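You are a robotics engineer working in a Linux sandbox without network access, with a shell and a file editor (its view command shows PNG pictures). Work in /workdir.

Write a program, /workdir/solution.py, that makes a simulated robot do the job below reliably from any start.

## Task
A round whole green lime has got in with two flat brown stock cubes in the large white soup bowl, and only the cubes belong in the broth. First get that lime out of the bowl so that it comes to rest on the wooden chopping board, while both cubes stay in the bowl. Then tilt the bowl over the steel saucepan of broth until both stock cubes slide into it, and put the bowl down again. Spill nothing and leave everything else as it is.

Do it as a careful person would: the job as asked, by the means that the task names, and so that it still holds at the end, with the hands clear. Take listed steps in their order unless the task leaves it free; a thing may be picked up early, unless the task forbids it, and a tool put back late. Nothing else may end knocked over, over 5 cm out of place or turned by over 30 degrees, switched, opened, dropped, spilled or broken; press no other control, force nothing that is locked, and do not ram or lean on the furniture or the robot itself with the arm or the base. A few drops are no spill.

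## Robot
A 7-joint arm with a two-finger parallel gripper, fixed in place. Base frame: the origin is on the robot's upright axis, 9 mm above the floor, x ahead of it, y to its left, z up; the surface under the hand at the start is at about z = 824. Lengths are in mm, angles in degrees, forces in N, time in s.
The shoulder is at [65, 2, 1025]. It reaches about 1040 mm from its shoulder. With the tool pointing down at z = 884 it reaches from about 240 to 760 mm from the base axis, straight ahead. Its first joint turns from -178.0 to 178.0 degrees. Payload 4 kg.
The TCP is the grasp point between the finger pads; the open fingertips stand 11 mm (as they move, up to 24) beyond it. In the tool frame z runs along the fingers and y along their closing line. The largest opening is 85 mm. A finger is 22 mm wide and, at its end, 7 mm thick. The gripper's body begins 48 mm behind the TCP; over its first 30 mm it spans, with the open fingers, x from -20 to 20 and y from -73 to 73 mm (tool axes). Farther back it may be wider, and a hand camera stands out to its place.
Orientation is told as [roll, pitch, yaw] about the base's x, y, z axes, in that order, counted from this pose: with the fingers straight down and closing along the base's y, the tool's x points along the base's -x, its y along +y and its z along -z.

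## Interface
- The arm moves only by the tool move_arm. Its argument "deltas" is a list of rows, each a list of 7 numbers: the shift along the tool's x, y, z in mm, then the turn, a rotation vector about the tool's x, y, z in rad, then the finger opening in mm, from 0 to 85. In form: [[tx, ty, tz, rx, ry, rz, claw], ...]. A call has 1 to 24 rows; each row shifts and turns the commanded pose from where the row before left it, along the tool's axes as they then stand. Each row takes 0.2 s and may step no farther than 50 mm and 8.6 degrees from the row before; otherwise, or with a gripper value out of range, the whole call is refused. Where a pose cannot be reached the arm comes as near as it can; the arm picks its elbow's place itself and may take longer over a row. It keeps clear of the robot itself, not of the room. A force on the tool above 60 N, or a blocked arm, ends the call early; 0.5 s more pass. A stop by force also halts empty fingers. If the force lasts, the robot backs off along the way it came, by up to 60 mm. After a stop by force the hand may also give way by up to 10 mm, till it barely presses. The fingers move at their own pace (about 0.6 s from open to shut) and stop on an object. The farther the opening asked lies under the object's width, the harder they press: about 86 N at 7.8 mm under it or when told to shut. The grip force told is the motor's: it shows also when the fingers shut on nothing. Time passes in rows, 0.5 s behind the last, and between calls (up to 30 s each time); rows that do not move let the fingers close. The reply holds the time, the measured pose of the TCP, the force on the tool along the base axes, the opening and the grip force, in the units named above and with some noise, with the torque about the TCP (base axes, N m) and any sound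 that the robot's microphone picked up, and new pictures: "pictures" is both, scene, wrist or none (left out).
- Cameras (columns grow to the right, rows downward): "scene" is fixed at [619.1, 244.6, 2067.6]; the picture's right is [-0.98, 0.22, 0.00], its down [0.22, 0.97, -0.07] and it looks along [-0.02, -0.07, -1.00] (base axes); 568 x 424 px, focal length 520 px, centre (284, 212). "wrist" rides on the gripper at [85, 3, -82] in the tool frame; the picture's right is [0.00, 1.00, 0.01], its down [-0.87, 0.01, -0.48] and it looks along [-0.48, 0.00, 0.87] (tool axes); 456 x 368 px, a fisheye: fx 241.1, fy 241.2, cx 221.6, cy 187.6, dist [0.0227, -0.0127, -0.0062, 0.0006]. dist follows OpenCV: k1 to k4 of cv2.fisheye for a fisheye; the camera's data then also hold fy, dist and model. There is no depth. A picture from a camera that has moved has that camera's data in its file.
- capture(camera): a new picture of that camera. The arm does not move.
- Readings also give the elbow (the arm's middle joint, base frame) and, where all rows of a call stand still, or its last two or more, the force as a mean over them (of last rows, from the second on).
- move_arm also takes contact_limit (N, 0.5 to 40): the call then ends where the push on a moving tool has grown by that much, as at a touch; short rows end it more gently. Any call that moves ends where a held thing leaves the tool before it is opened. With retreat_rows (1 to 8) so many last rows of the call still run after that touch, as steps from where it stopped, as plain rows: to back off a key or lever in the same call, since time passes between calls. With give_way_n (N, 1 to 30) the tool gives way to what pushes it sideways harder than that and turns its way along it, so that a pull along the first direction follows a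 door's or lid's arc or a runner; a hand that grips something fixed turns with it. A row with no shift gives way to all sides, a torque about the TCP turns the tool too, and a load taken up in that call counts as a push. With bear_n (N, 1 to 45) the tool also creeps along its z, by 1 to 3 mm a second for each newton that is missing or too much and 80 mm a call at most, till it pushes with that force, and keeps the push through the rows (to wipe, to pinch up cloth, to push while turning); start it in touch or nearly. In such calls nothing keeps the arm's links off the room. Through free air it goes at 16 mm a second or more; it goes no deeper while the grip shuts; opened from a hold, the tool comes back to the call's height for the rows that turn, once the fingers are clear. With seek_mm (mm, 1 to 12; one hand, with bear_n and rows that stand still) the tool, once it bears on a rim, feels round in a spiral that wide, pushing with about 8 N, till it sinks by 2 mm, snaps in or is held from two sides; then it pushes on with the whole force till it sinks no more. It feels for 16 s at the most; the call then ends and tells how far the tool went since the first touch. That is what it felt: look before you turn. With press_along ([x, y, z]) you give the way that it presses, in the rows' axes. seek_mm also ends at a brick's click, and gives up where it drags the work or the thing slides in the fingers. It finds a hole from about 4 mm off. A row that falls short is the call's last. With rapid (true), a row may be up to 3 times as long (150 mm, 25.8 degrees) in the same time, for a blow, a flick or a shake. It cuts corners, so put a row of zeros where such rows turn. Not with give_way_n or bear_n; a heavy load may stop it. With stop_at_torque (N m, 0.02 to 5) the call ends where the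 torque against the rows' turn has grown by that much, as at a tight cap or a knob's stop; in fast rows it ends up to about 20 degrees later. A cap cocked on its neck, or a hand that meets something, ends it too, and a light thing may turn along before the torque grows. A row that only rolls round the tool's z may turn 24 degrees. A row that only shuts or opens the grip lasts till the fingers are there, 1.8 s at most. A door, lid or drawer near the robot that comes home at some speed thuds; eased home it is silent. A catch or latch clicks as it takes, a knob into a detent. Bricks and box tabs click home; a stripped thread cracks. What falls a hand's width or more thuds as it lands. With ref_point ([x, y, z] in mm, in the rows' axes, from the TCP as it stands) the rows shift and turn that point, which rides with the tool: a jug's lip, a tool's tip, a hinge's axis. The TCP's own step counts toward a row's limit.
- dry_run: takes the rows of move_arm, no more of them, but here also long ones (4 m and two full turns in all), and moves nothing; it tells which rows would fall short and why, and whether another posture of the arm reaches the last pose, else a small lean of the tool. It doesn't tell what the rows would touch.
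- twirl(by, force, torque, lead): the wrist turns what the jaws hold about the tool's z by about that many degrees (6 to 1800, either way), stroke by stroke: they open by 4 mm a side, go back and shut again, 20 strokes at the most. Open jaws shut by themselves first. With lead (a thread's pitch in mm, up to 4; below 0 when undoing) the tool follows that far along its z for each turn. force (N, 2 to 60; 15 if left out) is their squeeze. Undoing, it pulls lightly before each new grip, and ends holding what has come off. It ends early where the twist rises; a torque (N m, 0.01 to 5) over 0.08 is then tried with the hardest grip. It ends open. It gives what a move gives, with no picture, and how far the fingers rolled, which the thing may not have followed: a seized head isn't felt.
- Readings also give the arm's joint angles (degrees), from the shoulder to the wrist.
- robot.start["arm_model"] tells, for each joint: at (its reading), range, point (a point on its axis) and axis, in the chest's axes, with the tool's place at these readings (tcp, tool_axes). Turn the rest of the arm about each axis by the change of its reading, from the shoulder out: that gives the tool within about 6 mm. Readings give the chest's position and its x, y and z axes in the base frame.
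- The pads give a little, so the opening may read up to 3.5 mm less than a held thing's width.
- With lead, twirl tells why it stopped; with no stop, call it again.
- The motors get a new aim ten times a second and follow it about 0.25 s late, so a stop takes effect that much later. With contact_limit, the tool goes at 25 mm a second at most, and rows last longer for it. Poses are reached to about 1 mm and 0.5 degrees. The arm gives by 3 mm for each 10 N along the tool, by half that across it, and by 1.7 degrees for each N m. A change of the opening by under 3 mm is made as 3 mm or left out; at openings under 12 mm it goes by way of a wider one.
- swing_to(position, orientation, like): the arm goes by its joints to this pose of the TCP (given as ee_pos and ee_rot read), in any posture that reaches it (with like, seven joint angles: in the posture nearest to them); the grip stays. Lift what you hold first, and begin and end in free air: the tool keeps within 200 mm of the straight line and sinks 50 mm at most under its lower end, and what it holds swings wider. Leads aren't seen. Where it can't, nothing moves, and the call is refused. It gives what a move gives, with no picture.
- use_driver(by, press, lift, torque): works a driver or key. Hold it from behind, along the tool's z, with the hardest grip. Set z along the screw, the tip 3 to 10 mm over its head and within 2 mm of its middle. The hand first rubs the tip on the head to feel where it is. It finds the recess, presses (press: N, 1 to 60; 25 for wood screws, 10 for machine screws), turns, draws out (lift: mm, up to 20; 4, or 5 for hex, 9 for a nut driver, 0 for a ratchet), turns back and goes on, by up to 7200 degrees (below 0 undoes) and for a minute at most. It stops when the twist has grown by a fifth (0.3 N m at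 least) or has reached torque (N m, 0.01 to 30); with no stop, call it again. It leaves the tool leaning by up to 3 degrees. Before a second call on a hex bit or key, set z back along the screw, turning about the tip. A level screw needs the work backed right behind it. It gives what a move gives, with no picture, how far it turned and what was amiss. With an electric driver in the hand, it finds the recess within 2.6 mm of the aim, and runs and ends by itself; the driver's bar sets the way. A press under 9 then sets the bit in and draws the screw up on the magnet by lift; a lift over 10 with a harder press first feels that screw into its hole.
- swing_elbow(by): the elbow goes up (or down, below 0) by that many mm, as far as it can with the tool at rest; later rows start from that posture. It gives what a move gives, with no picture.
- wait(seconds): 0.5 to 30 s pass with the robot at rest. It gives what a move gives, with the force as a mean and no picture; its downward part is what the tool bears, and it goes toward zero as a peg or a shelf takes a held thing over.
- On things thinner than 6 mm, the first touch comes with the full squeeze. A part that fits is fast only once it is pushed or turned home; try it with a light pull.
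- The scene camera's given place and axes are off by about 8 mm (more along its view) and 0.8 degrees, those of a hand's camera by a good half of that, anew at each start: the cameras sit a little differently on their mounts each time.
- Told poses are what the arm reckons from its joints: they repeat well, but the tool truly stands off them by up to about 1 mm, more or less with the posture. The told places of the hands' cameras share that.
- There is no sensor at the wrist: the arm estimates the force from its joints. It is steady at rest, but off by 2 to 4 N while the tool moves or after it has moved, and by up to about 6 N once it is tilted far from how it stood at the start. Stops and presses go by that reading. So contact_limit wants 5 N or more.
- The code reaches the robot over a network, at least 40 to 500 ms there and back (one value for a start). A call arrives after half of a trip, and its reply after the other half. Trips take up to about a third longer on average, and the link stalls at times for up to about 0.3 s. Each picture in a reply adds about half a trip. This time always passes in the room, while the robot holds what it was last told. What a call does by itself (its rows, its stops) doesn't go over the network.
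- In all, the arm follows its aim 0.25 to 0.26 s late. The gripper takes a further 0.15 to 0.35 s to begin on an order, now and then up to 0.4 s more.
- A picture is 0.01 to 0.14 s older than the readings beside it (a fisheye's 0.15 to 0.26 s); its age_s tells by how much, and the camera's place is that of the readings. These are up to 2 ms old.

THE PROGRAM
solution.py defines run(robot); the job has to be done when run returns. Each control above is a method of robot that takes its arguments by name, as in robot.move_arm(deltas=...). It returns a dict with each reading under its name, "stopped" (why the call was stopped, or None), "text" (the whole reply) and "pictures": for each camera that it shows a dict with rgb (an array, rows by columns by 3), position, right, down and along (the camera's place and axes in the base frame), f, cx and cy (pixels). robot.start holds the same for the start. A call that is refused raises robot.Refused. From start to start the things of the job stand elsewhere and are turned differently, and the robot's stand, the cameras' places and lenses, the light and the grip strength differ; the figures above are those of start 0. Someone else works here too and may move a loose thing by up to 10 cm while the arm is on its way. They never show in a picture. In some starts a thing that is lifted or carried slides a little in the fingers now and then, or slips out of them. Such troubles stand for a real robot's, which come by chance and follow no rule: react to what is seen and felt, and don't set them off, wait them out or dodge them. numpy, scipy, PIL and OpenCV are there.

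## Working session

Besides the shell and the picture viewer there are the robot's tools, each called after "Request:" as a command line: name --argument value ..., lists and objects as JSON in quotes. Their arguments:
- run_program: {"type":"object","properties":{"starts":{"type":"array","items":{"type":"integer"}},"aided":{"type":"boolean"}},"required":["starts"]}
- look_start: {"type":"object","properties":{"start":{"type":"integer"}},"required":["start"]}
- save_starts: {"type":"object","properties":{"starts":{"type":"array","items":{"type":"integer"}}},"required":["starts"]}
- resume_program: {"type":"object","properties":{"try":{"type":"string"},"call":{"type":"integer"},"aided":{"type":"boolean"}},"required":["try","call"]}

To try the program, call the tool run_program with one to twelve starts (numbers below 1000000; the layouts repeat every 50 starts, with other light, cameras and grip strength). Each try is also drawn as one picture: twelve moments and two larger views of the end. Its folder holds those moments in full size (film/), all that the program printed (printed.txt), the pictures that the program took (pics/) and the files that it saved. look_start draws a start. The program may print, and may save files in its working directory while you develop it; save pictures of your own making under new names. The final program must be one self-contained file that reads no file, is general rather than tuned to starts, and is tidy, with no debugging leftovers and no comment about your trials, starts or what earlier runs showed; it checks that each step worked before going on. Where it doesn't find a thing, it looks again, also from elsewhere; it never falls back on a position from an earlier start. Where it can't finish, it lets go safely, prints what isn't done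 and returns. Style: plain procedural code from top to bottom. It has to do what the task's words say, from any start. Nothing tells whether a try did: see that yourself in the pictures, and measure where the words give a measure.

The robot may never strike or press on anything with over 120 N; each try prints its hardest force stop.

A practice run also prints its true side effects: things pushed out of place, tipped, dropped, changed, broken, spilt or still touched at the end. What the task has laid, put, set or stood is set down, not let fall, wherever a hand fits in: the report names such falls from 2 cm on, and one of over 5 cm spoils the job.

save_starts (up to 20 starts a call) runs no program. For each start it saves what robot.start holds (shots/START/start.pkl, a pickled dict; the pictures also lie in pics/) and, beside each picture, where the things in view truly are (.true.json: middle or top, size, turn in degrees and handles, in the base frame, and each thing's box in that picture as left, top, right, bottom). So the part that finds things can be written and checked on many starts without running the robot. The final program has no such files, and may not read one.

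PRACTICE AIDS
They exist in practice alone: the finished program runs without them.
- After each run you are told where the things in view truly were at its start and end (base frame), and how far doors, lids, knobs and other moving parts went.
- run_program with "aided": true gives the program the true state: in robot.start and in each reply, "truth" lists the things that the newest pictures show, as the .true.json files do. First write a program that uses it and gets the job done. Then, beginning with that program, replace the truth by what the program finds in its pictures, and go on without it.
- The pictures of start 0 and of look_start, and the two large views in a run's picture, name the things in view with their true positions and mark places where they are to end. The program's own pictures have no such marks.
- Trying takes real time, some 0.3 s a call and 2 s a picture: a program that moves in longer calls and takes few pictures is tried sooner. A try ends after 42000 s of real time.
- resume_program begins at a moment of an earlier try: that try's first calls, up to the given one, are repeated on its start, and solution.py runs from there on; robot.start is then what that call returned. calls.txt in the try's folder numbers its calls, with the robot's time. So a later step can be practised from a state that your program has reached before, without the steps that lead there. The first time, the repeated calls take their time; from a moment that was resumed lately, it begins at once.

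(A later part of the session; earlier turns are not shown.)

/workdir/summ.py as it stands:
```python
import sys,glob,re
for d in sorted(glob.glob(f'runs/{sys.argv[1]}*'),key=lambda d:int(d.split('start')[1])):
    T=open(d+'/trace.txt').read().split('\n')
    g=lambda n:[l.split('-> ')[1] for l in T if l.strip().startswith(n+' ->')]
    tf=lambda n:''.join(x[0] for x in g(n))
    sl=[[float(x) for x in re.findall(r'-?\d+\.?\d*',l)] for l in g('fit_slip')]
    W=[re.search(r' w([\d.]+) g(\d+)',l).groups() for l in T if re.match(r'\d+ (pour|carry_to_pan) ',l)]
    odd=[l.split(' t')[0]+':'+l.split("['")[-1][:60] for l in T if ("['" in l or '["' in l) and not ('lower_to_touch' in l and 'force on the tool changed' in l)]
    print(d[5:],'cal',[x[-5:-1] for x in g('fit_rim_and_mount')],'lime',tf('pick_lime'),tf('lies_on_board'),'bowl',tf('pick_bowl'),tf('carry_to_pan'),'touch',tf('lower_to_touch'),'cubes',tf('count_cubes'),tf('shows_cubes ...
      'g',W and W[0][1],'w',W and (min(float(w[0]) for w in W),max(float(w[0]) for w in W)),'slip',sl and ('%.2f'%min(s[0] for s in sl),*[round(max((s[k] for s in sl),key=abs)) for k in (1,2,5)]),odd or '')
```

Request:
run_program --starts '[4,6,7,8,9,11,12,13,14,15,16,17]' --aided true

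```text
start 4: the program ran to its end; ended at 127 s after 50 calls; force stops 0; side effects: none; picture: runs/011_start4/film.png
truly, at the start (base frame, mm): lime middle [427.0, 117.0, 905.0], turned -91.0 degrees; chopping board top [711.0, 39.0, 887.0], turned -77.0 degrees; soup bowl middle [427.0, 139.0, 899.0], turned -91.0 degrees; saucepan middle [592.0, 507.0, 922.0], turned 140.0 degrees; stock cube middle [445.0, 143.0, 879.0], turned -91.0 degrees; stock cube middle [410.0, 144.0, 879.0], turned -89.0 degrees; spring onion middle [582.0, 84.0, 895.0], turned -77.0 degrees; spring onion middle [623.0, 75.0, 895.0], turned -77.0 degrees
truly, at the end (base frame, mm): lime middle [667.0, -120.0, 911.0], turned -97.0 degrees; chopping board top [711.0, 39.0, 887.0], turned -77.0 degrees; soup bowl middle [432.0, 139.0, 899.0], turned -92.0 degrees; saucepan middle [592.0, 507.0, 922.0], turned 140.0 degrees; spring onion leaf middle [695.0, -26.0, 895.0], turned to -0.0 degrees (shut -70.0, open 70.0); spring onion leaf middle [711.0, -18.0, 897.0], turned to -0.0 degrees (shut -70.0, open 70.0); spring onion leaf middle [667.0, -19.0, 891.0], turned to 0.0 degrees (shut -70.0, open 70.0); spring onion leaf middle [701.0, -19.0, 890.0], turned to -0.0 degrees (shut -70.0, open 70.0); spring onion leaf middle [673.0, -11.0, 890.0], turned to 0.0 degrees (shut -70.0, open 70.0); garlic clove middle [735.0, -282.0, 880.0], turned -126.0 degrees; lemongrass stalk middle [588.0, -253.0, 871.0], turned 4.0 degrees; spring onion leaf middle [706.0, 8.0, 891.0], turned to -0.0 degrees (shut -70.0, open 70.0); lemongrass stalk middle [536.0, -202.0, 871.0], turned -6.0 degrees; garlic clove middle [786.0, -265.0, 880.0], turned -71.0 degrees;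 side plate middle [761.0, -284.0, 876.0], turned -91.0 degrees; small garnish bowl middle [592.0, -329.0, 884.0], turned -91.0 degrees
truly, parts that move: spring onion leaf turns from -70 (shut) to 70 (open) degrees: 0 at the start, 0 to 0 on the way, 0 at the end; spring onion leaf turns from -70 (shut) to 70 (open) degrees: 0 at the start, 0 to 0 on the way, 0 at the end; spring onion leaf turns from -70 (shut) to 70 (open) degrees: 0 at the start, 0 to 0 on the way, -0 at the end; spring onion leaf turns from -70 (shut) to 70 (open) degrees: -0.1 at the start, -0.1 to -0 on the way, -0 at the end; spring onion leaf turns from -70 (shut) to 70 (open) degrees: -0 at the start, -0 to -0 on the way, -0 at the end; four zone key slides from 0 (shut) to 1 (open) mm: -0 at the start, -0 to -0 on the way, -0 at the end; three zone key slides from 0 (shut) to 1 (open) mm: -0 at the start, -0 to -0 on the way, -0 at the end; spring onion leaf turns from -70 (shut) to 70 (open) degrees: -0 at the start, -0 to -0 on the way, -0 at the end

start 6: the program ran to its end; ended at 140 s after 49 calls; force stops 0; side effects: none; picture: runs/011_start6/film.png
truly, at the start (base frame, mm): lime middle [352.0, 50.0, 916.0], turned -95.0 degrees; chopping board top [614.0, -53.0, 895.0], turned -86.0 degrees; soup bowl middle [352.0, 50.0, 907.0], turned -95.0 degrees; saucepan middle [548.0, 399.0, 930.0], turned 72.0 degrees; stock cube middle [336.0, 52.0, 888.0], turned -95.0 degrees; teaspoon middle [551.0, 105.0, 902.0], turned -6.0 degrees; four zone key middle [281.0, 321.0, 879.0], slid to -0.0 (shut 0.0, open 1.0); spring onion middle [493.0, 13.0, 903.0], turned -86.0 degrees; three zone key middle [285.0, 364.0, 879.0], slid to -0.0 (shut 0.0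, open 1.0); two zone key middle [288.0, 407.0, 879.0], slid to -0.0 (shut 0.0, open 1.0); spring onion middle [533.0, -3.0, 903.0], turned -87.0 degrees; ginger piece middle [599.0, 35.0, 907.0], turned -86.0 degrees; one zone key middle [292.0, 450.0, 879.0], slid to -0.0 (shut 0.0, open 1.0)
truly, at the end (base frame, mm): lime middle [692.0, -196.0, 919.0], turned -96.0 degrees; chopping board top [614.0, -53.0, 895.0], turned -86.0 degrees; soup bowl middle [353.0, 50.0, 907.0], turned -98.0 degrees; saucepan middle [548.0, 399.0, 930.0], turned 72.0 degrees; spring onion leaf middle [604.0, -109.0, 905.0], turned to -0.0 degrees (shut -70.0, open 70.0); spring onion leaf middle [587.0, -114.0, 904.0], turned to -0.0 degrees (shut -70.0, open 70.0); lime half middle [720.0, -42.0, 937.0], turned -87.0 degrees; spring onion leaf middle [594.0, -108.0, 898.0], turned to -0.0 degrees (shut -70.0, open 70.0); spring onion leaf middle [604.0, -82.0, 899.0], turned to -0.0 degrees (shut -70.0, open 70.0); spring onion leaf middle [560.0, -103.0, 900.0], turned to 0.0 degrees (shut -70.0, open 70.0); garlic clove middle [686.0, -376.0, 889.0], turned -75.0 degrees; spring onion leaf middle [568.0, -96.0, 899.0], turned to 0.0 degrees (shut -70.0, open 70.0); glass citrus juicer middle [714.0, -48.0, 920.0], turned 135.0 degrees; garlic clove middle [633.0, -389.0, 887.0], turned -130.0 degrees; side plate middle [658.0, -394.0, 884.0], turned -95.0 degrees; garlic clove middle [670.0, -411.0, 888.0], turned 35.0 degrees
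truly, parts that move: four zone key slides from 0 (shut) to 1 (open) mm: -0 at the start, -0 to -0 on the way, -0 at the end; three zone key slides from 0 (shut) to 1 (open) mm: -0 at the start, -0 to -0 on the way, -0 at the end; two zone key slides from 0 (shut) to 1 (open) mm: -0 at the start, -0 to -0 on the way, -0 at the end; one zone key slides from 0 (shut) to 1 (open) mm: -0 at the start, -0 to -0 on the way, -0 at the end; spring onion leaf turns from -70 (shut) to 70 (open) degrees: 0 at the start, 0 to 0 on the way, 0 at the end; spring onion leaf turns from -70 (shut) to 70 (open) degrees: 0 at the start, 0 to 0 on the way, 0 at the end; spring onion leaf turns from -70 (shut) to 70 (open) degrees: -0.1 at the start, -0.1 to -0 on the way, -0 at the end; spring onion leaf turns from -70 (shut) to 70 (open) degrees: 0 at the start, 0 to 0 on the way, -0 at the end

start 7: the program ran to its end; ended at 138 s after 50 calls; force stops 0; side effects: none; picture: runs/011_start7/film.png
truly, at the start (base frame, mm): lime middle [393.0, 119.0, 896.0], turned -81.0 degrees; chopping board top [663.0, 57.0, 884.0], turned -87.0 degrees; soup bowl middle [393.0, 135.0, 895.0], turned -87.0 degrees; saucepan middle [509.0, 504.0, 918.0], turned 175.0 degrees; stock cube middle [406.0, 147.0, 876.0], turned -100.0 degrees; stock cube middle [378.0, 145.0, 876.0], turned -68.0 degrees; four zone key middle [287.0, 390.0, 868.0], slid to -0.0 (shut 0.0, open 1.0); three zone key middle [284.0, 433.0, 868.0], slid to -0.0 (shut 0.0, open 1.0); two zone key middle [282.0, 475.0, 868.0], slid to -0.0 (shut 0.0, open 1.0); one zone key middle [280.0, 518.0, 868.0], slid to -0.0 (shut 0.0, open 1.0)
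truly, at the end (base frame, mm): lime middle [736.0, -66.0, 906.0], turned -93.0 degrees; chopping board top [663.0, 57.0, 884.0], turned -87.0 degrees; soup bowl middle [394.0, 133.0, 895.0], turned -88.0 degrees; saucepan middle [509.0, 504.0, 918.0], turned 175.0 degrees; spring onion leaf middle [653.0, 1.0, 893.0], turned to -0.0 degrees (shut -70.0, open 70.0); spring onion leaf middle [636.0, -3.0, 892.0], turned to -0.0 degrees (shut -70.0, open 70.0); lime half middle [767.0, 66.0, 925.0], turned -87.0 degrees; spring onion leaf middle [643.0, 3.0, 886.0], turned to -0.0 degrees (shut -70.0, open 70.0); spring onion leaf middle [653.0, 28.0, 888.0], turned to -0.0 degrees (shut -70.0, open 70.0); spring onion leaf middle [610.0, 8.0, 888.0], turned to 0.0 degrees (shut -70.0, open 70.0); spring onion leaf middle [617.0, 15.0, 887.0], turned to 0.0 degrees (shut -70.0, open 70.0); glass citrus juicer middle [762.0, 61.0, 908.0], turned 134.0 degrees; garlic clove middle [777.0, -236.0, 876.0], turned -67.0 degrees; garlic clove middle [727.0, -257.0, 876.0], turned -122.0 degrees; side plate middle [752.0, -257.0, 872.0], turned -87.0 degrees; oak chopping board middle [663.0, 57.0, 873.0], turned -87.0 degrees
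truly, parts that move: four zone key slides from 0 (shut) to 1 (open) mm: -0 at the start, -0 to -0 on the way, -0 at the end; three zone key slides from 0 (shut) to 1 (open) mm: -0 at the start, -0 to -0 on the way, -0 at the end; two zone key slides from 0 (shut) to 1 (open) mm: -0 at the start, -0 to -0 on the way, -0 at the end; one zone key slides from 0 (shut) to 1 (open) mm: -0 at the start, -0 to -0 on the way, -0 at the end; spring onion leaf turns from -70 (shut) to 70 (open) degrees: 0 at the start, 0 to 0 on the way, 0 at the end; spring onion leaf turns from -70 (shut) to 70 (open) degrees: 0 at the start, 0 to 0 on the way, 0 at the end; spring onion leaf turns from -70 (shut) to 70 (open) degrees: -0 at the start, -0 to -0 on the way, -0 at the end; spring onion leaf turns from -70 (shut) to 70 (open) degrees: 0 at the start, 0 to 0 on the way, -0 at the end

start 8: the program ran to its end; ended at 124 s after 51 calls; force stops 0; side effects: none; picture: runs/011_start8/film.png
truly, at the start (base frame, mm): lime middle [415.0, 141.0, 882.0], turned -89.0 degrees; chopping board top [693.0, 103.0, 867.0], turned -92.0 degrees; soup bowl middle [414.0, 162.0, 878.0], turned -87.0 degrees; saucepan middle [532.0, 514.0, 901.0], turned 148.0 degrees; stock cube middle [431.0, 167.0, 859.0], turned -89.0 degrees; stock cube middle [396.0, 165.0, 859.0], turned -87.0 degrees; four zone key middle [313.0, 415.0, 851.0], slid to -0.0 (shut 0.0, open 1.0); three zone key middle [311.0, 457.0, 851.0], slid to -0.0 (shut 0.0, open 1.0); two zone key middle [309.0, 499.0, 851.0], slid to -0.0 (shut 0.0, open 1.0); one zone key middle [307.0, 541.0, 851.0], slid to -0.0 (shut 0.0, open 1.0)
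truly, at the end (base frame, mm): lime middle [606.0, -31.0, 888.0], turned -88.0 degrees; chopping board top [693.0, 103.0, 867.0], turned -92.0 degrees; soup bowl middle [416.0, 161.0, 878.0], turned -89.0 degrees; saucepan middle [532.0, 514.0, 901.0], turned 148.0 degrees; spring onion leaf middle [662.0, 47.0, 875.0], turned to -0.0 degrees (shut -70.0, open 70.0); spring onion leaf middle [679.0, 50.0, 876.0], turned to 0.0 degrees (shut -70.0, open 70.0); spring onion leaf middle [669.0, 52.0, 870.0], turned to 0.0 degrees (shut -70.0, open 70.0); spring onion leaf middle [637.0, 60.0, 871.0], turned to 0.0 degrees (shut -70.0, open 70.0); spring onion leaf middle [645.0, 67.0, 870.0], turned to 0.0 degrees (shut -70.0, open 70.0); spring onion leaf middle [681.0, 76.0, 871.0], turned to 0.0 degrees (shut -70.0, open 70.0); lemongrass stalk middle [574.0, -179.0, 851.0], turned 34.0 degrees; lemongrass stalk middle [513.0, -144.0, 851.0], turned 9.0 degrees; lime half middle [797.0, 103.0, 908.0], turned -93.0 degrees; garlic clove middle [740.0, -227.0, 859.0], turned -122.0 degrees; oak chopping board middle [693.0, 103.0, 857.0], turned -92.0 degrees; garlic clove middle [789.0, -208.0, 860.0], turned -67.0 degrees
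truly, parts that move: four zone key slides from 0 (shut) to 1 (open) mm: -0 at the start, -0 to -0 on the way, -0 at the end; three zone key slides from 0 (shut) to 1 (open) mm: -0 at the start, -0 to -0 on the way, -0 at the end; two zone key slides from 0 (shut) to 1 (open) mm: -0 at the start, -0 to -0 on the way, -0 at the end; one zone key slides from 0 (shut) to 1 (open) mm: -0 at the start, -0 to -0 on the way, -0 at the end; spring onion leaf turns from -70 (shut) to 70 (open) degrees: 0 at the start, 0 to 0 on the way, 0 at the end; spring onion leaf turns from -70 (shut) to 70 (open) degrees: 0 at the start, 0 to 0 on the way, 0 at the end; spring onion leaf turns from -70 (shut) to 70 (open) degrees: -0.1 at the start, -0.1 to -0.1 on the way, -0.1 at the end; spring onion leaf turns from -70 (shut) to 70 (open) degrees: -0.1 at the start, -0.1 to 0 on the way, 0 at the end

start 9: the program ran to its end; ended at 134 s after 50 calls; force stops 0; side effects: none; picture: runs/011_start9/film.png
truly, at the start (base frame, mm): lime middle [370.0, 56.0, 881.0], turned -93.0 degrees; chopping board top [642.0, -26.0, 864.0], turned -94.0 degrees; soup bowl middle [371.0, 77.0, 875.0], turned -92.0 degrees; saucepan middle [569.0, 386.0, 897.0], turned 169.0 degrees; stock cube middle [388.0, 82.0, 856.0], turned -92.0 degrees; stock cube middle [354.0, 83.0, 856.0], turned -89.0 degrees; spring onion middle [534.0, 53.0, 872.0], turned -94.0 degrees; spring onion middle [570.0, 33.0, 872.0], turned -94.0 degrees; teaspoon middle [602.0, 134.0, 871.0], turned -14.0 degrees; four zone key middle [289.0, 335.0, 848.0], slid to -0.0 (shut 0.0, open 1.0); ginger piece middle [639.0, 60.0, 874.0], turned -94.0 degrees; three zone key middle [290.0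, 376.0, 848.0], slid to -0.0 (shut 0.0, open 1.0); spring onion leaf middle [584.0, -67.0, 868.0], turned to 0.0 degrees (shut -70.0, open 70.0)
truly, at the end (base frame, mm): lime middle [704.0, -154.0, 887.0], turned -96.0 degrees; chopping board top [642.0, -26.0, 864.0], turned -94.0 degrees; soup bowl middle [374.0, 76.0, 875.0], turned -91.0 degrees; saucepan middle [569.0, 386.0, 897.0], turned 169.0 degrees; lime half middle [744.0, -30.0, 905.0], turned -95.0 degrees; spring onion leaf middle [625.0, -79.0, 873.0], turned to -0.0 degrees (shut -70.0, open 70.0); spring onion leaf middle [608.0, -81.0, 872.0], turned to -0.0 degrees (shut -70.0, open 70.0); garlic clove middle [715.0, -318.0, 857.0], turned -72.0 degrees; spring onion leaf middle [615.0, -76.0, 867.0], turned to -0.0 degrees (shut -70.0, open 70.0); glass citrus juicer middle [738.0, -35.0, 887.0], turned 127.0 degrees; spring onion leaf middle [628.0, -53.0, 868.0], turned to -0.0 degrees (shut -70.0, open 70.0); garlic clove middle [664.0, -334.0, 857.0], turned -127.0 degrees; side plate middle [690.0, -337.0, 853.0], turned -92.0 degrees; garlic clove middle [701.0, -352.0, 857.0], turned 38.0 degrees; spring onion leaf middle [584.0, -67.0, 868.0], turned to 0.0 degrees (shut -70.0, open 70.0); spring onion leaf middle [592.0, -61.0, 867.0], turned to 0.0 degrees (shut -70.0, open 70.0)
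truly, parts that move: four zone key slides from 0 (shut) to 1 (open) mm: -0 at the start, -0 to -0 on the way, -0 at the end; three zone key slides from 0 (shut) to 1 (open) mm: -0 at the start, -0 to -0 on the way, -0 at the end; spring onion leaf turns from -70 (shut) to 70 (open) degrees: 0 at the start, 0 to 0 on the way, 0 at the end; spring onion leaf turns from -70 (shut) to 70 (open) degrees: 0 at the start, 0 to 0 on the way, 0 at the end; spring onion leaf turns from -70 (shut) to 70 (open) degrees: 0 at the start, 0 to 0 on the way, 0 at the end; spring onion leaf turns from -70 (shut) to 70 (open) degrees: -0 at the start, -0 to -0 on the way, -0 at the end; spring onion leaf turns from -70 (shut) to 70 (open) degrees: 0 at the start, 0 to 0 on the way, -0 at the end; spring onion leaf turns from -70 (shut) to 70 (open) degrees: -0 at the start, -0 to -0 on the way, -0 at the end

start 11: the program ran to its end; ended at 122 s after 48 calls; force stops 0; side effects: none; picture: runs/011_start11/film.png
truly, at the start (base frame, mm): lime middle [372.0, 106.0, 889.0], turned -88.0 degrees; chopping board top [632.0, 48.0, 871.0], turned -81.0 degrees; soup bowl middle [371.0, 128.0, 882.0], turned -89.0 degrees; saucepan middle [613.0, 478.0, 905.0], turned 93.0 degrees; stock cube middle [387.0, 128.0, 863.0], turned -89.0 degrees; stock cube middle [355.0, 127.0, 863.0], turned -89.0 degrees; spring onion middle [509.0, 100.0, 879.0], turned -81.0 degrees; spring onion middle [549.0, 89.0, 879.0], turned -81.0 degrees; teaspoon middle [556.0, 195.0, 878.0], turned 0.0 degrees; spring onion leaf middle [585.0, -5.0, 875.0], turned to 0.0 degrees (shut -70.0, open 70.0); spring onion leaf middle [592.0, 2.0, 874.0], turned to 0.0 degrees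 (shut -70.0, open 70.0); ginger piece middle [610.0, 132.0, 882.0], turned -81.0 degrees
truly, at the end (base frame, mm): lime middle [724.0, -58.0, 895.0], turned -95.0 degrees; chopping board top [632.0, 48.0, 871.0], turned -81.0 degrees; soup bowl middle [373.0, 126.0, 882.0], turned -89.0 degrees; saucepan middle [613.0, 478.0, 905.0], turned 93.0 degrees; teaspoon middle [556.0, 195.0, 878.0], turned 0.0 degrees; stock box lid middle [772.0, 329.0, 865.0], turned to -0.0 degrees (shut 0.0, open 150.0); small sauce bowl middle [677.0, 163.0, 888.0], turned -81.0 degrees; stock cube box middle [773.0, 329.0, 857.0], turned -42.0 degrees; ginger piece middle [610.0, 132.0, 882.0], turned -81.0 degrees; spring onion middle [549.0, 89.0, 879.0], turned -81.0 degrees; spring onion middle [509.0, 100.0, 879.0], turned -81.0 degrees; lime half middle [734.0, 69.0, 912.0], turned -81.0 degrees; glass citrus juicer middle [729.0, 62.0, 895.0], turned 140.0 degrees; oak chopping board middle [632.0, 48.0, 861.0], turned -81.0 degrees; spring onion leaf middle [625.0, 19.0, 875.0], turned to -0.0 degrees (shut -70.0, open 70.0)
truly, parts that move: spring onion leaf turns from -70 (shut) to 70 (open) degrees: 0 at the start, 0 to 0 on the way, 0 at the end; spring onion leaf turns from -70 (shut) to 70 (open) degrees: 0 at the start, 0 to 0 on the way, 0 at the end; spring onion leaf turns from -70 (shut) to 70 (open) degrees: -0.1 at the start, -0.1 to -0 on the way, -0 at the end; spring onion leaf turns from -70 (shut) to 70 (open) degrees: 0 at the start, 0 to 0 on the way, -0 at the end; spring onion leaf turns from -70 (shut) to 70 (open) degrees: -0.1 at the start, -0.1 to -0 on the way, -0 at the end; spring onion leaf turns from -70 (shut) to 70 (open) degrees: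 -0.1 at the start, -0.1 to -0 on the way, -0 at the end; four zone key slides from 0 (shut) to 1 (open) mm: -0 at the start, -0 to -0 on the way, -0 at the end; three zone key slides from 0 (shut) to 1 (open) mm: -0 at the start, -0 to -0 on the way, -0 at the end
Not done: the cubes are not both in the saucepan (something like a cube now lies beside the saucepan).

start 12: the program ran to its end; ended at 99 s after 39 calls; force stops 0; side effects: none; picture: runs/011_start12/film.png
truly, at the start (base frame, mm): lime middle [394.0, 134.0, 904.0], turned -90.0 degrees; chopping board top [679.0, 57.0, 888.0], turned -73.0 degrees; soup bowl middle [394.0, 156.0, 899.0], turned -91.0 degrees; saucepan middle [610.0, 556.0, 922.0], turned 82.0 degrees; stock cube middle [412.0, 160.0, 880.0], turned -92.0 degrees; stock cube middle [377.0, 160.0, 880.0], turned -88.0 degrees; lemongrass stalk middle [507.0, -145.0, 872.0], turned -36.0 degrees; pressed lime half middle [470.0, -293.0, 882.0], turned -21.0 degrees; lemongrass stalk middle [548.0, -237.0, 872.0], turned -10.0 degrees; spring onion middle [548.0, 92.0, 896.0], turned -73.0 degrees
truly, at the end (base frame, mm): lime middle [646.0, -109.0, 910.0], turned -93.0 degrees; chopping board top [679.0, 57.0, 888.0], turned -73.0 degrees; soup bowl middle [394.0, 156.0, 899.0], turned -91.0 degrees; saucepan middle [610.0, 556.0, 922.0], turned 82.0 degrees; stock cube middle [412.0, 160.0, 880.0], turned -92.0 degrees; stock cube middle [377.0, 160.0, 880.0], turned -88.0 degrees; teaspoon middle [582.0, 195.0, 895.0], turned 8.0 degrees; stock box lid middle [811.0, 346.0, 882.0], turned to -0.0 degrees (shut 0.0, open 150.0); small sauce bowl middle [709.0, 178.0, 905.0], turned -73.0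 degrees; stock cube box middle [812.0, 346.0, 874.0], turned -95.0 degrees; ginger piece middle [645.0, 138.0, 900.0], turned -73.0 degrees; four zone key middle [306.0, 419.0, 872.0], slid to -0.0 (shut 0.0, open 1.0); three zone key middle [307.0, 461.0, 872.0], slid to -0.0 (shut 0.0, open 1.0); two zone key middle [307.0, 504.0, 872.0], slid to -0.0 (shut 0.0, open 1.0); spring onion middle [548.0, 92.0, 896.0], turned -73.0 degrees; spring onion middle [590.0, 86.0, 896.0], turned -73.0 degrees
truly, parts that move: spring onion leaf turns from -70 (shut) to 70 (open) degrees: 0 at the start, 0 to 0 on the way, 0 at the end; spring onion leaf turns from -70 (shut) to 70 (open) degrees: 0 at the start, 0 to 0 on the way, 0 at the end; spring onion leaf turns from -70 (shut) to 70 (open) degrees: 0 at the start, 0 to 0 on the way, 0 at the end; spring onion leaf turns from -70 (shut) to 70 (open) degrees: -0 at the start, -0 to -0 on the way, 0 at the end; spring onion leaf turns from -70 (shut) to 70 (open) degrees: 0 at the start, 0 to 0 on the way, 0 at the end; four zone key slides from 0 (shut) to 1 (open) mm: -0 at the start, -0 to -0 on the way, -0 at the end; three zone key slides from 0 (shut) to 1 (open) mm: -0 at the start, -0 to -0 on the way, -0 at the end; spring onion leaf turns from -70 (shut) to 70 (open) degrees: 0 at the start, 0 to 0 on the way, 0 at the end
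Not done: the cubes are not both in the saucepan (the saucepan is not to be seen).

start 13: the program ran to its end; ended at 175 s after 63 calls; force stops 0; side effects: none; picture: runs/011_start13/film.png
truly, at the start (base frame, mm): lime middle [367.0, 136.0, 864.0], turned -86.0 degrees; chopping board top [651.0, 92.0, 847.0], turned -96.0 degrees; soup bowl middle [365.0, 159.0, 858.0], turned -86.0 degrees; saucepan middle [568.0, 551.0, 880.0], turned 88.0 degrees; stock cube middle [382.0, 160.0, 840.0], turned -87.0 degrees; stock cube middle [349.0, 158.0, 840.0], turned -85.0 degrees; lemongrass stalk middle [505.0, -142.0, 831.0], turned -3.0 degrees; lemongrass stalk middle [498.0, -192.0, 831.0], turned -9.0 degrees; pressed lime half middle [472.0, -269.0, 842.0], turned -16.0 degrees
truly, at the end (base frame, mm): lime middle [700.0, -41.0, 869.0], turned -86.0 degrees; chopping board top [651.0, 92.0, 847.0], turned -96.0 degrees; soup bowl middle [314.0, 175.0, 858.0], turned -90.0 degrees; saucepan middle [568.0, 551.0, 880.0], turned 88.0 degrees; lime half middle [753.0, 85.0, 888.0], turned -97.0 degrees; spring onion leaf middle [633.0, 40.0, 857.0], turned to -0.0 degrees (shut -70.0, open 70.0); spring onion leaf middle [616.0, 38.0, 855.0], turned to -0.0 degrees (shut -70.0, open 70.0); spring onion leaf middle [624.0, 43.0, 850.0], turned to -0.0 degrees (shut -70.0, open 70.0); garlic clove middle [742.0, -199.0, 841.0], turned -66.0 degrees; spring onion leaf middle [637.0, 66.0, 851.0], turned to -0.0 degrees (shut -70.0, open 70.0); garlic clove middle [693.0, -220.0, 839.0], turned -121.0 degrees; glass citrus juicer middle [746.0, 80.0, 871.0], turned 125.0 degrees; spring onion leaf middle [593.0, 53.0, 851.0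], turned to 0.0 degrees (shut -70.0, open 70.0); spring onion leaf middle [601.0, 59.0, 850.0], turned to 0.0 degrees (shut -70.0, open 70.0); side plate middle [718.0, -220.0, 836.0], turned -86.0 degrees; garlic clove middle [731.0, -234.0, 840.0], turned 44.0 degrees
truly, parts that move: spring onion leaf turns from -70 (shut) to 70 (open) degrees: 0 at the start, 0 to 0 on the way, 0 at the end; spring onion leaf turns from -70 (shut) to 70 (open) degrees: 0 at the start, 0 to 0 on the way, 0 at the end; spring onion leaf turns from -70 (shut) to 70 (open) degrees: -0 at the start, -0 to -0 on the way, -0 at the end; spring onion leaf turns from -70 (shut) to 70 (open) degrees: -0 at the start, -0 to -0 on the way, -0 at the end; spring onion leaf turns from -70 (shut) to 70 (open) degrees: -0 at the start, -0 to -0 on the way, -0 at the end; spring onion leaf turns from -70 (shut) to 70 (open) degrees: -0 at the start, -0 to -0 on the way, -0 at the end; top utensil unit drawer slides from 0 (shut) to 438 (open) mm: 0 at the start, 0 to 0 on the way, 0 at the end; four zone key slides from 0 (shut) to 1 (open) mm: -0 at the start, -0 to -0 on the way, -0 at the end

start 14: the program ran to its end; ended at 135 s after 50 calls; force stops 0; side effects: none; picture: runs/011_start14/film.png
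truly, at the start (base frame, mm): lime middle [384.0, 166.0, 885.0], turned -86.0 degrees; chopping board top [673.0, 118.0, 870.0], turned -73.0 degrees; soup bowl middle [382.0, 189.0, 881.0], turned -85.0 degrees; saucepan middle [562.0, 586.0, 904.0], turned 101.0 degrees; stock cube middle [398.0, 192.0, 862.0], turned -86.0 degrees; stock cube middle [365.0, 189.0, 862.0], turned -84.0 degrees; lemongrass stalk middle [533.0, -118.0, 853.0], turned -17.0 degrees; pressed lime half middle [501.0, -251.0, 864.0], turned -15.0 degrees; lemongrass stalk middle [546.0, -176.0, 853.0], turned -17.0 degrees; wooden spoon middle [416.0, -330.0, 856.0], turned -1.0 degrees; small garnish bowl middle [592.0, -257.0, 866.0], turned -85.0 degrees
truly, at the end (base frame, mm): lime middle [638.0, -44.0, 891.0], turned -90.0 degrees; chopping board top [673.0, 118.0, 870.0], turned -73.0 degrees; soup bowl middle [385.0, 189.0, 881.0], turned -86.0 degrees; saucepan middle [562.0, 586.0, 904.0], turned 101.0 degrees; spring onion leaf middle [661.0, 52.0, 878.0], turned to -0.0 degrees (shut -70.0, open 70.0); spring onion leaf middle [677.0, 61.0, 879.0], turned to -0.0 degrees (shut -70.0, open 70.0); spring onion leaf middle [633.0, 57.0, 874.0], turned to 0.0 degrees (shut -70.0, open 70.0); spring onion leaf middle [666.0, 60.0, 873.0], turned to 0.0 degrees (shut -70.0, open 70.0); garlic clove middle [728.0, -196.0, 862.0], turned -120.0 degrees; spring onion leaf middle [639.0, 66.0, 873.0], turned to 0.0 degrees (shut -70.0, open 70.0); garlic clove middle [778.0, -174.0, 862.0], turned -65.0 degrees; lemongrass stalk middle [533.0, -118.0, 853.0], turned -17.0 degrees; spring onion leaf middle [670.0, 87.0, 874.0], turned to 0.0 degrees (shut -70.0, open 70.0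); side plate middle [754.0, -196.0, 858.0], turned -85.0 degrees; lemongrass stalk middle [546.0, -176.0, 853.0], turned -17.0 degrees; garlic clove middle [768.0, -211.0, 862.0], turned 45.0 degrees
truly, parts that move: spring onion leaf turns from -70 (shut) to 70 (open) degrees: 0 at the start, 0 to 0 on the way, 0 at the end; spring onion leaf turns from -70 (shut) to 70 (open) degrees: 0 at the start, 0 to 0 on the way, 0 at the end; spring onion leaf turns from -70 (shut) to 70 (open) degrees: -0.1 at the start, -0.1 to -0 on the way, -0 at the end; spring onion leaf turns from -70 (shut) to 70 (open) degrees: 0 at the start, 0 to 0 on the way, 0 at the end; spring onion leaf turns from -70 (shut) to 70 (open) degrees: -0 at the start, -0 to -0 on the way, 0 at the end; spring onion leaf turns from -70 (shut) to 70 (open) degrees: -0 at the start, -0 to -0 on the way, -0 at the end; top utensil unit drawer slides from 0 (shut) to 453 (open) mm: 0 at the start, 0 to 0 on the way, 0 at the end; four zone key slides from 0 (shut) to 1 (open) mm: -0 at the start, -0 to -0 on the way, -0 at the end

start 15: the program ran to its end; ended at 149 s after 50 calls; force stops 0; side effects: none; picture: runs/011_start15/film.png
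truly, at the start (base frame, mm): lime middle [422.0, 90.0, 910.0], turned -99.0 degrees; chopping board top [703.0, -3.0, 897.0], turned -95.0 degrees; soup bowl middle [423.0, 112.0, 909.0], turned -97.0 degrees; saucepan middle [596.0, 400.0, 932.0], turned 163.0 degrees; stock cube middle [442.0, 115.0, 889.0], turned -100.0 degrees; stock cube middle [405.0, 118.0, 889.0], turned -96.0 degrees; lemongrass stalk middle [494.0, -214.0, 880.0], turned -28.0 degrees; spring onion middle [592.0, 81.0, 905.0], turned -95.0 degrees; spring onion leaf middle [642.0, -45.0, 901.0], turned to 0.0 degrees (shut -70.0, open 70.0); spring onion middle [629.0, 60.0, 905.0], turned -95.0 degrees; spring onion leaf middle [651.0, -39.0, 900.0], turned to 0.0 degrees (shut -70.0, open 70.0); spring onion leaf middle [668.0, -60.0, 905.0], turned to -0.0 degrees (shut -70.0, open 70.0)
truly, at the end (base frame, mm): lime middle [604.0, -140.0, 918.0], turned -95.0 degrees; chopping board top [703.0, -3.0, 897.0], turned -95.0 degrees; soup bowl middle [424.0, 112.0, 909.0], turned -96.0 degrees; saucepan middle [596.0, 400.0, 932.0], turned 163.0 degrees; spring onion leaf middle [668.0, -60.0, 905.0], turned to -0.0 degrees (shut -70.0, open 70.0); spring onion leaf middle [642.0, -45.0, 901.0], turned to 0.0 degrees (shut -70.0, open 70.0); spring onion leaf middle [685.0, -58.0, 907.0], turned to -0.0 degrees (shut -70.0, open 70.0); spring onion leaf middle [675.0, -55.0, 900.0], turned to -0.0 degrees (shut -70.0, open 70.0); spring onion leaf middle [651.0, -39.0, 900.0], turned to 0.0 degrees (shut -70.0, open 70.0); lemongrass stalk middle [494.0, -214.0, 880.0], turned -28.0 degrees; lemongrass stalk middle [534.0, -288.0, 880.0], turned 0.0 degrees; spring onion leaf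 middle [689.0, -30.0, 901.0], turned to -0.0 degrees (shut -70.0, open 70.0); garlic clove middle [692.0, -344.0, 889.0], turned -132.0 degrees; small garnish bowl middle [543.0, -378.0, 893.0], turned -97.0 degrees; oak chopping board middle [703.0, -3.0, 886.0], turned -95.0 degrees; garlic clove middle [746.0, -332.0, 889.0], turned -77.0 degrees
truly, parts that move: spring onion leaf turns from -70 (shut) to 70 (open) degrees: 0 at the start, 0 to 0 on the way, 0 at the end; spring onion leaf turns from -70 (shut) to 70 (open) degrees: 0 at the start, 0 to 0 on the way, 0 at the end; spring onion leaf turns from -70 (shut) to 70 (open) degrees: -0 at the start, -0 to -0 on the way, -0 at the end; spring onion leaf turns from -70 (shut) to 70 (open) degrees: 0 at the start, 0 to 0 on the way, -0 at the end; spring onion leaf turns from -70 (shut) to 70 (open) degrees: -0 at the start, -0 to -0 on the way, -0 at the end; spring onion leaf turns from -70 (shut) to 70 (open) degrees: -0 at the start, -0 to -0 on the way, -0 at the end; four zone key slides from 0 (shut) to 1 (open) mm: -0 at the start, -0 to -0 on the way, -0 at the end; top utensil unit drawer slides from 0 (shut) to 463 (open) mm: 0 at the start, 0 to 0 on the way, 0 at the end

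start 16: the program ran to its end; ended at 127 s after 50 calls; force stops 0; side effects: none; picture: runs/011_start16/film.png
truly, at the start (base frame, mm): lime middle [376.0, 157.0, 889.0], turned -89.0 degrees; chopping board top [652.0, 112.0, 872.0], turned -92.0 degrees; soup bowl middle [376.0, 179.0, 883.0], turned -89.0 degrees; saucepan middle [593.0, 526.0, 906.0], turned 76.0 degrees; stock cube middle [393.0, 183.0, 864.0], turned -89.0 degrees; stock cube middle [359.0, 182.0, 864.0], turned -86.0 degrees; spring onion middle [540.0, 187.0, 880.0], turned -92.0 degrees; spring onion middle [578.0, 168.0, 880.0], turned -92.0 degrees; spring onion leaf middle [596.0, 68.0, 876.0], turned to 0.0 degrees (shut -70.0, open 70.0); teaspoon middle [605.0, 272.0, 879.0], turned -11.0 degrees; spring onion leaf middle [604.0, 74.0, 875.0], turned to 0.0 degrees (shut -70.0, open 70.0); ginger piece middle [646.0, 199.0, 883.0], turned -92.0 degrees; spring onion leaf middle [621.0, 55.0, 880.0], turned to -0.0 degrees (shut -70.0, open 70.0); spring onion leaf middle [640.0, 84.0, 876.0], turned to 0.0 degrees (shut -70.0, open 70.0); spring onion leaf middle [628.0, 60.0, 875.0], turned to -0.0 degrees (shut -70.0, open 70.0); spring onion leaf middle [638.0, 58.0, 881.0], turned to -0.0 degrees (shut -70.0, open 70.0)
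truly, at the end (base frame, mm): lime middle [719.0, -21.0, 895.0], turned -86.0 degrees; chopping board top [652.0, 112.0, 872.0], turned -92.0 degrees; soup bowl middle [381.0, 178.0, 883.0], turned -90.0 degrees; saucepan middle [593.0, 526.0, 906.0], turned 76.0 degrees; lime half middle [757.0, 113.0, 913.0], turned -92.0 degrees; spring onion leaf middle [638.0, 58.0, 881.0], turned to -0.0 degrees (shut -70.0, open 70.0); spring onion leaf middle [621.0, 55.0, 880.0], turned to -0.0 degrees (shut -70.0, open 70.0); spring onion leaf middle [628.0, 60.0, 875.0], turned to -0.0 degrees (shut -70.0, open 70.0); garlic clove middle [745.0, -202.0, 865.0], turned -69.0 degrees; glass citrus juicer middle [750.0, 107.0, 896.0], turned 129.0 degrees; spring onion leaf middle [640.0, 84.0, 876.0], turned to 0.0 degrees (shut -70.0, open 70.0); garlic clove middle [695.0, -221.0, 864.0], turned -124.0 degrees; spring onion leaf middle [596.0, 68.0, 876.0], turned to 0.0 degrees (shut -70.0, open 70.0); spring onion leaf middle [604.0, 74.0, 875.0], turned to 0.0 degrees (shut -70.0, open 70.0); side plate middle [721.0, -222.0, 861.0], turned -89.0 degrees; garlic clove middle [733.0, -238.0, 864.0], turned 41.0 degrees
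truly, parts that move: spring onion leaf turns from -70 (shut) to 70 (open) degrees: 0 at the start, 0 to 0 on the way, 0 at the end; spring onion leaf turns from -70 (shut) to 70 (open) degrees: 0 at the start, 0 to 0 on the way, 0 at the end; spring onion leaf turns from -70 (shut) to 70 (open) degrees: -0 at the start, -0 to -0 on the way, -0 at the end; spring onion leaf turns from -70 (shut) to 70 (open) degrees: 0 at the start, 0 to 0 on the way, 0 at the end; spring onion leaf turns from -70 (shut) to 70 (open) degrees: -0 at the start, -0 to -0 on the way, -0 at the end; spring onion leaf turns from -70 (shut) to 70 (open) degrees: -0 at the start, -0 to -0 on the way, -0 at the end; top utensil unit drawer slides from 0 (shut) to 447 (open) mm: 0 at the start, 0 to 0 on the way, 0 at the end; four zone key slides from 0 (shut) to 1 (open) mm: -0 at the start, -0 to -0 on the way, -0 at the end

start 17: the program ran to its end; ended at 135 s after 54 calls; force stops 0; side effects: none; picture: runs/011_start17/film.png
truly, at the start (base frame, mm): lime middle [376.0, 123.0, 871.0], turned -92.0 degrees; chopping board top [644.0, 45.0, 861.0], turned -90.0 degrees; soup bowl middle [375.0, 141.0, 872.0], turned -91.0 degrees; saucepan middle [606.0, 523.0, 894.0], turned 81.0 degrees; stock cube middle [391.0, 149.0, 853.0], turned -96.0 degrees; stock cube middle [360.0, 150.0, 853.0], turned -86.0 degrees; spring onion middle [530.0, 117.0, 868.0], turned -90.0 degrees; four zone key middle [292.0, 402.0, 845.0], slid to -0.0 (shut 0.0, open 1.0)
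truly, at the end (base frame, mm): lime middle [710.0, -72.0, 881.0], turned -95.0 degrees; chopping board top [644.0, 45.0, 861.0], turned -90.0 degrees; soup bowl middle [378.0, 141.0, 872.0], turned -87.0 degrees; saucepan middle [606.0, 523.0, 894.0], turned 81.0 degrees; spring onion leaf middle [631.0, -9.0, 870.0], turned to 0.0 degrees (shut -70.0, open 70.0); lime half middle [748.0, 48.0, 901.0], turned -91.0 degrees; spring onion leaf middle [614.0, -13.0, 868.0], turned to 0.0 degrees (shut -70.0, open 70.0); spring onion leaf middle [621.0, -7.0, 863.0], turned to 0.0 degrees (shut -70.0, open 70.0); spring onion leaf middle [632.0, 17.0, 864.0], turned to 0.0 degrees (shut -70.0, open 70.0); spring onion leaf middle [588.0, 0.0, 865.0], turned to 0.0 degrees (shut -70.0, open 70.0); spring onion leaf middle [596.0, 7.0, 864.0], turned to 0.0 degrees (shut -70.0, open 70.0); glass citrus juicer middle [741.0, 43.0, 884.0], turned 131.0 degrees; garlic clove middle [723.0, -256.0, 853.0], turned -71.0 degrees; oak chopping board middle [644.0, 45.0, 850.0], turned -90.0 degrees; garlic clove middle [673.0, -272.0, 853.0], turned -126.0 degrees; side plate middle [698.0, -275.0, 849.0], turned -91.0 degrees
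truly, parts that move: four zone key slides from 0 (shut) to 1 (open) mm: -0 at the start, -0 to -0 on the way, -0 at the end; spring onion leaf turns from -70 (shut) to 70 (open) degrees: 0 at the start, 0 to 0 on the way, 0 at the end; spring onion leaf turns from -70 (shut) to 70 (open) degrees: 0 at the start, 0 to 0 on the way, 0 at the end; spring onion leaf turns from -70 (shut) to 70 (open) degrees: -0.1 at the start, -0.1 to -0 on the way, 0 at the end; spring onion leaf turns from -70 (shut) to 70 (open) degrees: 0.1 at the start, 0 to 0.1 on the way, 0 at the end; spring onion leaf turns from -70 (shut) to 70 (open) degrees: -0.1 at the start, -0.1 to -0 on the way, 0 at the end; spring onion leaf turns from -70 (shut) to 70 (open) degrees: -0.1 at the start, -0.1 to -0 on the way, 0 at the end; three zone key slides from 0 (shut) to 1 (open) mm: -0 at the start, -0 to -0 on the way, -0 at the end
```

```bash
cd /workdir; python3 summ.py 011; grep . runs/011_start*/printed.txt
```

```text
011_start4 cal ['0.23'] lime T FTT bowl T T touch TT cubes 20 F specks 00 g 97 w (10.4, 10.4) slip ('0.64', -2, 2, -7) 
011_start6 cal ['0.25'] lime T FTT bowl T T touch TT cubes 20 F specks 00 g 41 w (11.5, 11.5) slip ('0.56', 2, 2, -8) 
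011_start7 cal ['0.25'] lime T FTT bowl T T touch TT cubes 20 F specks 00 g 86 w (11.6, 11.6) slip ('0.68', 1, 2, -8) 
011_start8 cal ['0.21'] lime T FTT bowl T T touch TT cubes 20 F specks 00 g 19 w (10.4, 10.4) slip ('0.65', -1, 2, -5) 
011_start9 cal ['0.29'] lime T FTT bowl T T touch TT cubes 20 F specks 00 g 95 w (11.1, 11.1) slip ('0.64', 1, 2, -7) 
011_start11 cal ['0.29'] lime T FT bowl T T touch TT cubes 20 F specks 01 g 80 w (9.5, 9.5) slip ('0.62', -2, -1, -7) 
011_start12 cal ['0.24'] lime T FT bowl   touch T cubes   specks  g [] w [] slip [] 
011_start13 cal ['0.19'] lime T FTT bowl TT FT touch TT cubes 220 F specks 00 g 54 w (3.2, 10.4) slip ('0.58', 8, -2, 23) ['35 put_bowl_down:stopped in row 9: the held thing left the tool; the commande']
011_start14 cal ['0.27'] lime T FTT bowl T T touch TT cubes 20 F specks 10 g 81 w (9.9, 9.9) slip ('0.66', -1, 1, -3) 
011_start15 cal ['0.24'] lime T FTT bowl T T touch TT cubes 20 F specks 00 g 39 w (11.2, 11.2) slip ('0.59', -2, 2, -8) 
011_start16 cal ['0.25'] lime T FTT bowl T T touch TT cubes 20 F specks 00 g 57 w (10.0, 10.0) slip ('0.62', -2, 2, -8) 
011_start17 cal ['0.27'] lime T FTT bowl T T touch TT cubes 20 F specks 00 g 81 w (10.0, 11.1) slip ('0.60', -2, -3, -4) 
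runs/011_start11/printed.txt:Not done: the cubes are not both in the saucepan (something like a cube now lies beside the saucepan).
runs/011_start12/printed.txt:Not done: the cubes are not both in the saucepan (the saucepan is not to be seen).
```

```bash
cd /workdir && grep -A42 -m1 'count_cubes -> 2' runs/011_start13/trace.txt | cut -c1-170; echo; grep -A50 -m1 'lies_on_board -> True' runs/011_start12/trace.txt | grep -v TRUE| cut -c1-150; for s in 4 6 7 8 9 11 13 14 15 16 17; do grep -B1 count_specks runs/011_start$s/trace.txt | tail -2 | head -1; done
```

```text
      count_cubes -> 2
28 pick_bowl t76 [280.8 183.4 938.8] F[ 2 -1  1] w34.0 g0 j[ 32   3 -29 130  29  46  -7] P 
         TRUE lime [700 -41 869] t0 | bowl [365 159 858] t0 | epan [568 551 880] t0 | cube [382 161 840] t0 | cube [348 159 840] t0
      spot_bowl -> (0.60 [367.1 158.1 889.   69.6])
29 pick_bowl t79 [300.1 177.4 882.6] F[ 1 -1 -1] w34.0 g0 j[ 34  13 -25 135  44  36 -21]  
         TRUE lime [700 -41 869] t0 | bowl [365 159 858] t0 | epan [568 551 880] t0 | cube [382 161 840] t0 | cube [348 159 840] t0
30 pick_bowl t80 [300.  177.6 882.4] F[ 1  0 -1] w9.7 g54 j[ 34  12 -25 136  44  36 -22]  
         TRUE lime [700 -41 869] t0 | bowl [365 158 859] t1 | epan [568 551 880] t0 | cube [381 160 840] t1 | cube [348 159 840] t1
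31 pick_bowl t82 [299.5 178.2 912.4] F[ 3 -1 -4] w9.7 g54 j[ 31   8 -27 132  36  41 -12] P 
         TRUE lime [700 -41 869] t0 | bowl [365 158 889] t1 | epan [568 551 880] t0 | cube [381 160 871] t1 | cube [348 159 870] t1
      fit_slip -> (0.68 [ 0.8  0.4 -0.6 -1.9 -5.1])
      pick_bowl -> True
32 carry_to_pan t86 [ 362.1  236.7 1044.7] F[ 0 -1 -4] w9.7 g54 j[ 28   4 -25 107  22  60  23]  
         TRUE lime [700 -41 869] t0 | bowl [ 430  231 1022] t2 | epan [568 551 880] t0 | cube [ 446  236 1004] t2 | cube [ 414  228 1003] t2
33 carry_to_pan t90 [ 508.4  386.3 1062.4] F[ 1 -1 -5] w3.2 g50 j[ 26  28 -29  74  24  64  59] P 
         TRUE lime [700 -41 869] t0 | bowl [ 571  418 1028] t2 | epan [568 551 880] t0 | cube [ 582  431 1009] t2 | cube [ 559  407 1009] t2
      fit_slip -> (0.73 [-0.4  0.3 -0.4 -4.6  7.6])
      carry_to_pan -> False
      fit_slip -> (0.73 [-1.4 -0.8  0.  -3.1 11.7])
34 put_bowl_down t94 [ 298.9  178.  1068. ] F[ 4 -1 -4] w3.6 g50 j[ 25  -8 -26 112  16  68  18] P 
         TRUE lime [700 -41 869] t0 | bowl [ 364  159 1010] t9 | epan [568 551 880] t0 | cube [378 162 989] t9 | cube [344 160 994] t9
      fit_slip -> (0.58 [ 8.1 -0.9  0.3 -6.6 23.1])
35 put_bowl_down t97 [298.9 178.  955.4] F[ 2 -1  0] w0.0 g44 j[ 26   1 -29 128  26  47   1] P ['stopped in row 9: the held thing left the tool; the commanded pose is now
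         TRUE lime [700 -41 869] t0 | bowl [312 176 859] t0 | epan [568 551 880] t0 | cube [307 186 848] t80 | cube [313 157 841] t176
36 put_bowl_down t98 [298.9 178.1 955.5] F[ 2 -1  0] w8.0 g0 j[ 26   1 -29 128  26  47   1]  
         TRUE lime [700 -41 869] t0 | bowl [312 176 858] t0 | epan [568 551 880] t0 | cube [309 190 844] t90 | cube [312 157 840] t180
37 put_bowl_down t100 [298.9 178.1 955.5] F[ 2 -1  1] w34.0 g0 j[ 26   1 -29 128  26  47   1]  
         TRUE lime [700 -41 869] t0 | bowl [312 176 858] t0 | epan [568 551 880] t0 | cube [309 190 844] t90 | cube [312 157 840] t180
38 put_bowl_down t102 [ 278.   182.9 1017.4] F[ 1 -1 -2] w34.0 g0 j[ 27  -6 -29 120  17  59  10]  
         TRUE lime [700 -41 869] t0 | bowl [312 176 858] t0 | epan [568 551 880] t0 | cube [309 190 844] t90 | cube [312 157 840] t180
      put_bowl_down -> None
39 locate_bowl t104 [391.6 115.7 979.3] F[ 1 -1 -1] w85.3 g0 j[ 14  11  -6 108   1  62  98] P 
         TRUE lime [700 -41 869] t0 | bowl [312 176 858] t0 | epan [568 551 880] t0 | cube [309 190 844] t90 | cube [312 157 840] t180
      spot_bowl -> (0.61 [312.1 175.1 889.   69.6])
40 locate_bowl t106 [342.6 136.7 980.9] F[2 0 0] w85.3 g0 j[ 16   6 -10 114   1  61  99] P 
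         TRUE lime [700 -41 869] t0 | bowl [312 176 858] t0 | epan [568 551 880] t0 | cube [309 190 844] t90 | cube [312 157 840] t180
      spot_bowl -> (0.83 [311.8 175.  889.   69.6])
      locate_bowl -> <pic>
      count_cubes -> 2
41 pick_bowl t109 [227.9 205.2 938.3] F[ 2 -2  0] w34.4 g0 j[ 37   5 -38 129  29  52 -24] P 
         TRUE lime [700 -41 869] t0 | bowl [312 176 858] t0 | epan [568 551 880] t0 | cube [309 190 844] t90 | cube [312 157 840] t180
      spot_bowl -> (0.52 [313.4 175.6 889.   69.6])
42 pick_bowl t112 [246.5 198.5 882.1] F[ 0 -1  0] w34.4 g0 j[ 40  14 -34 135  43  42 -37]  

      lies_on_board -> True
      spot_pan -> (0.83 [598.3 450.5 971.7  94.6])
25 measure_pan t71 [ 530.9  352.3 1125.7] F[-1 -2  1] w85.1 g0 j[ 31  33 -12  49   6  89  90] P 
      spot_pan -> (0.77 [588.3 458.  971.7  89.1])
26 measure_pan t73 [ 590.9  419.6 1148.4] F[ 0 -2  2] w85.1 g0 j[ 32  35 -12  44   7  76  90] P 
      spot_pan -> (0.84 [595.8 463.  971.7  91.8])
27 measure_pan t76 [ 328.2  440.6 1218.8] F[1 0 1] w85.1 g0 j[ 50  24 -17  46   8 101  88] P 
      spot_pan -> (0.67 [583.3 468.  971.7  89.1])
29 measure_pan t79 [ 519.2  366.7 1124.2] F[-1 -2  1] w85.1 g0 j[ 33  33 -12  48   6  90  90] P 
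      spot_pan -> (0.73 [585.8 458.  971.7  89.1])
30 measure_pan t80 [ 589.2  419.8 1148.5] F[ 0 -1 -1] w85.1 g0 j[ 33  35 -12  45   7  76  90] P 
      spot_pan -> (0.84 [595.8 463.  971.7  91.8])
31 measure_pan t83 [ 535.9  205.9 1220.3] F[ 0 -2  1] w85.1 g0 j[ 20  24  -7  44   3 101  91] P 
      spot_pan -> (0.44 [600.8 460.5 971.7  89.1])
      spot_pan -> (0.84 [598.3 450.5 971.7  94.6])
33 measure_pan t86 [ 531.   353.3 1123.8] F[ 0 -1  0] w85.1 g0 j[ 32  33 -11  48   6  89  90] P 
      spot_pan -> (0.75 [588.3 458.  971.7  89.1])
34 measure_pan t87 [ 590.6  419.  1150.3] F[ 1 -1  0] w85.1 g0 j[ 33  35 -12  45   7  75  90] P 
      spot_pan -> (0.84 [595.8 465.5 971.7  91.8])
35 measure_pan t92 [ 573.  -104.8 1219.3] F[ 0 -2  0] w85.1 g0 j[-10  25   5  43  -3 102  94] P 
      spot_pan -> (0.23 [575.8 -57.  971.7  91.8])
      spot_pan -> (0.85 [598.3 450.5 971.7  94.6])
37 measure_pan t96 [ 529.8  353.3 1123.5] F[1 0 1] w85.1 g0 j[ 32  32 -11  49   6  88  90] P 
      spot_pan -> (0.75 [588.3 458.  971.7  89.1])
38 measure_pan t98 [ 590.   419.3 1149.6] F[ 0 -1  0] w85.1 g0 j[ 33  35 -12  45   7  76  90] P 
      spot_pan -> (0.84 [595.8 465.5 971.7  91.8])
39  t99 [ 590.2  418.5 1176. ] F[ 1 -1  0] w85.1 g0 j[ 33  36 -12  38   7  82  90]  
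         TRUE lime [ 667 -120  911] t0 | bowl [432 139 899] t0 | epan [592 507 922] t0 | cube [684 383 888] t35 | cube [663 392 882] t0
         TRUE lime [ 692 -196  919] t0 | bowl [353  50 907] t0 | epan [548 399 930] t0 | cube [586 299 898] t49 | cube [541 261 895] t90
         TRUE lime [736 -66 906] t0 | bowl [394 133 895] t0 | epan [509 504 918] t0 | cube [649 478 883] t90 | cube [590 441 883] t90
         TRUE lime [606 -31 888] t0 | bowl [416 161 878] t0 | epan [532 514 901] t0 | cube [640 416 862] t0 | cube [611 423 862] t180
         TRUE lime [ 704 -154  887] t0 | bowl [374  76 875] t0 | epan [569 386 897] t0 | cube [664 315 859] t180 | cube [649 334 859] t180
         TRUE lime [724 -58 895] t0 | bowl [373 126 882] t0 | epan [613 478 905] t0 | cube [659 378 872] t90 | cube [592 369 871] t90
         TRUE lime [700 -41 869] t0 | bowl [314 175 858] t0 | epan [568 551 880] t0 | cube [536 488 843] t180 | cube [604 412 843] t0
         TRUE lime [638 -44 891] t0 | bowl [385 189 881] t0 | epan [562 586 904] t0 | cube [613 437 865] t0 | cube [557 430 865] t180
         TRUE lime [ 604 -140  918] t0 | bowl [424 112 909] t0 | epan [596 400 932] t0 | cube [684 369 892] t0 | cube [694 309 896] t90
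         TRUE lime [719 -21 895] t0 | bowl [381 178 883] t0 | epan [593 526 906] t0 | cube [603 386 867] t0 | cube [563 376 867] t180
         TRUE lime [710 -72 881] t0 | bowl [378 141 872] t0 | epan [606 523 894] t0 | cube [638 392 856] t0 | cube [573 377 856] t0
```

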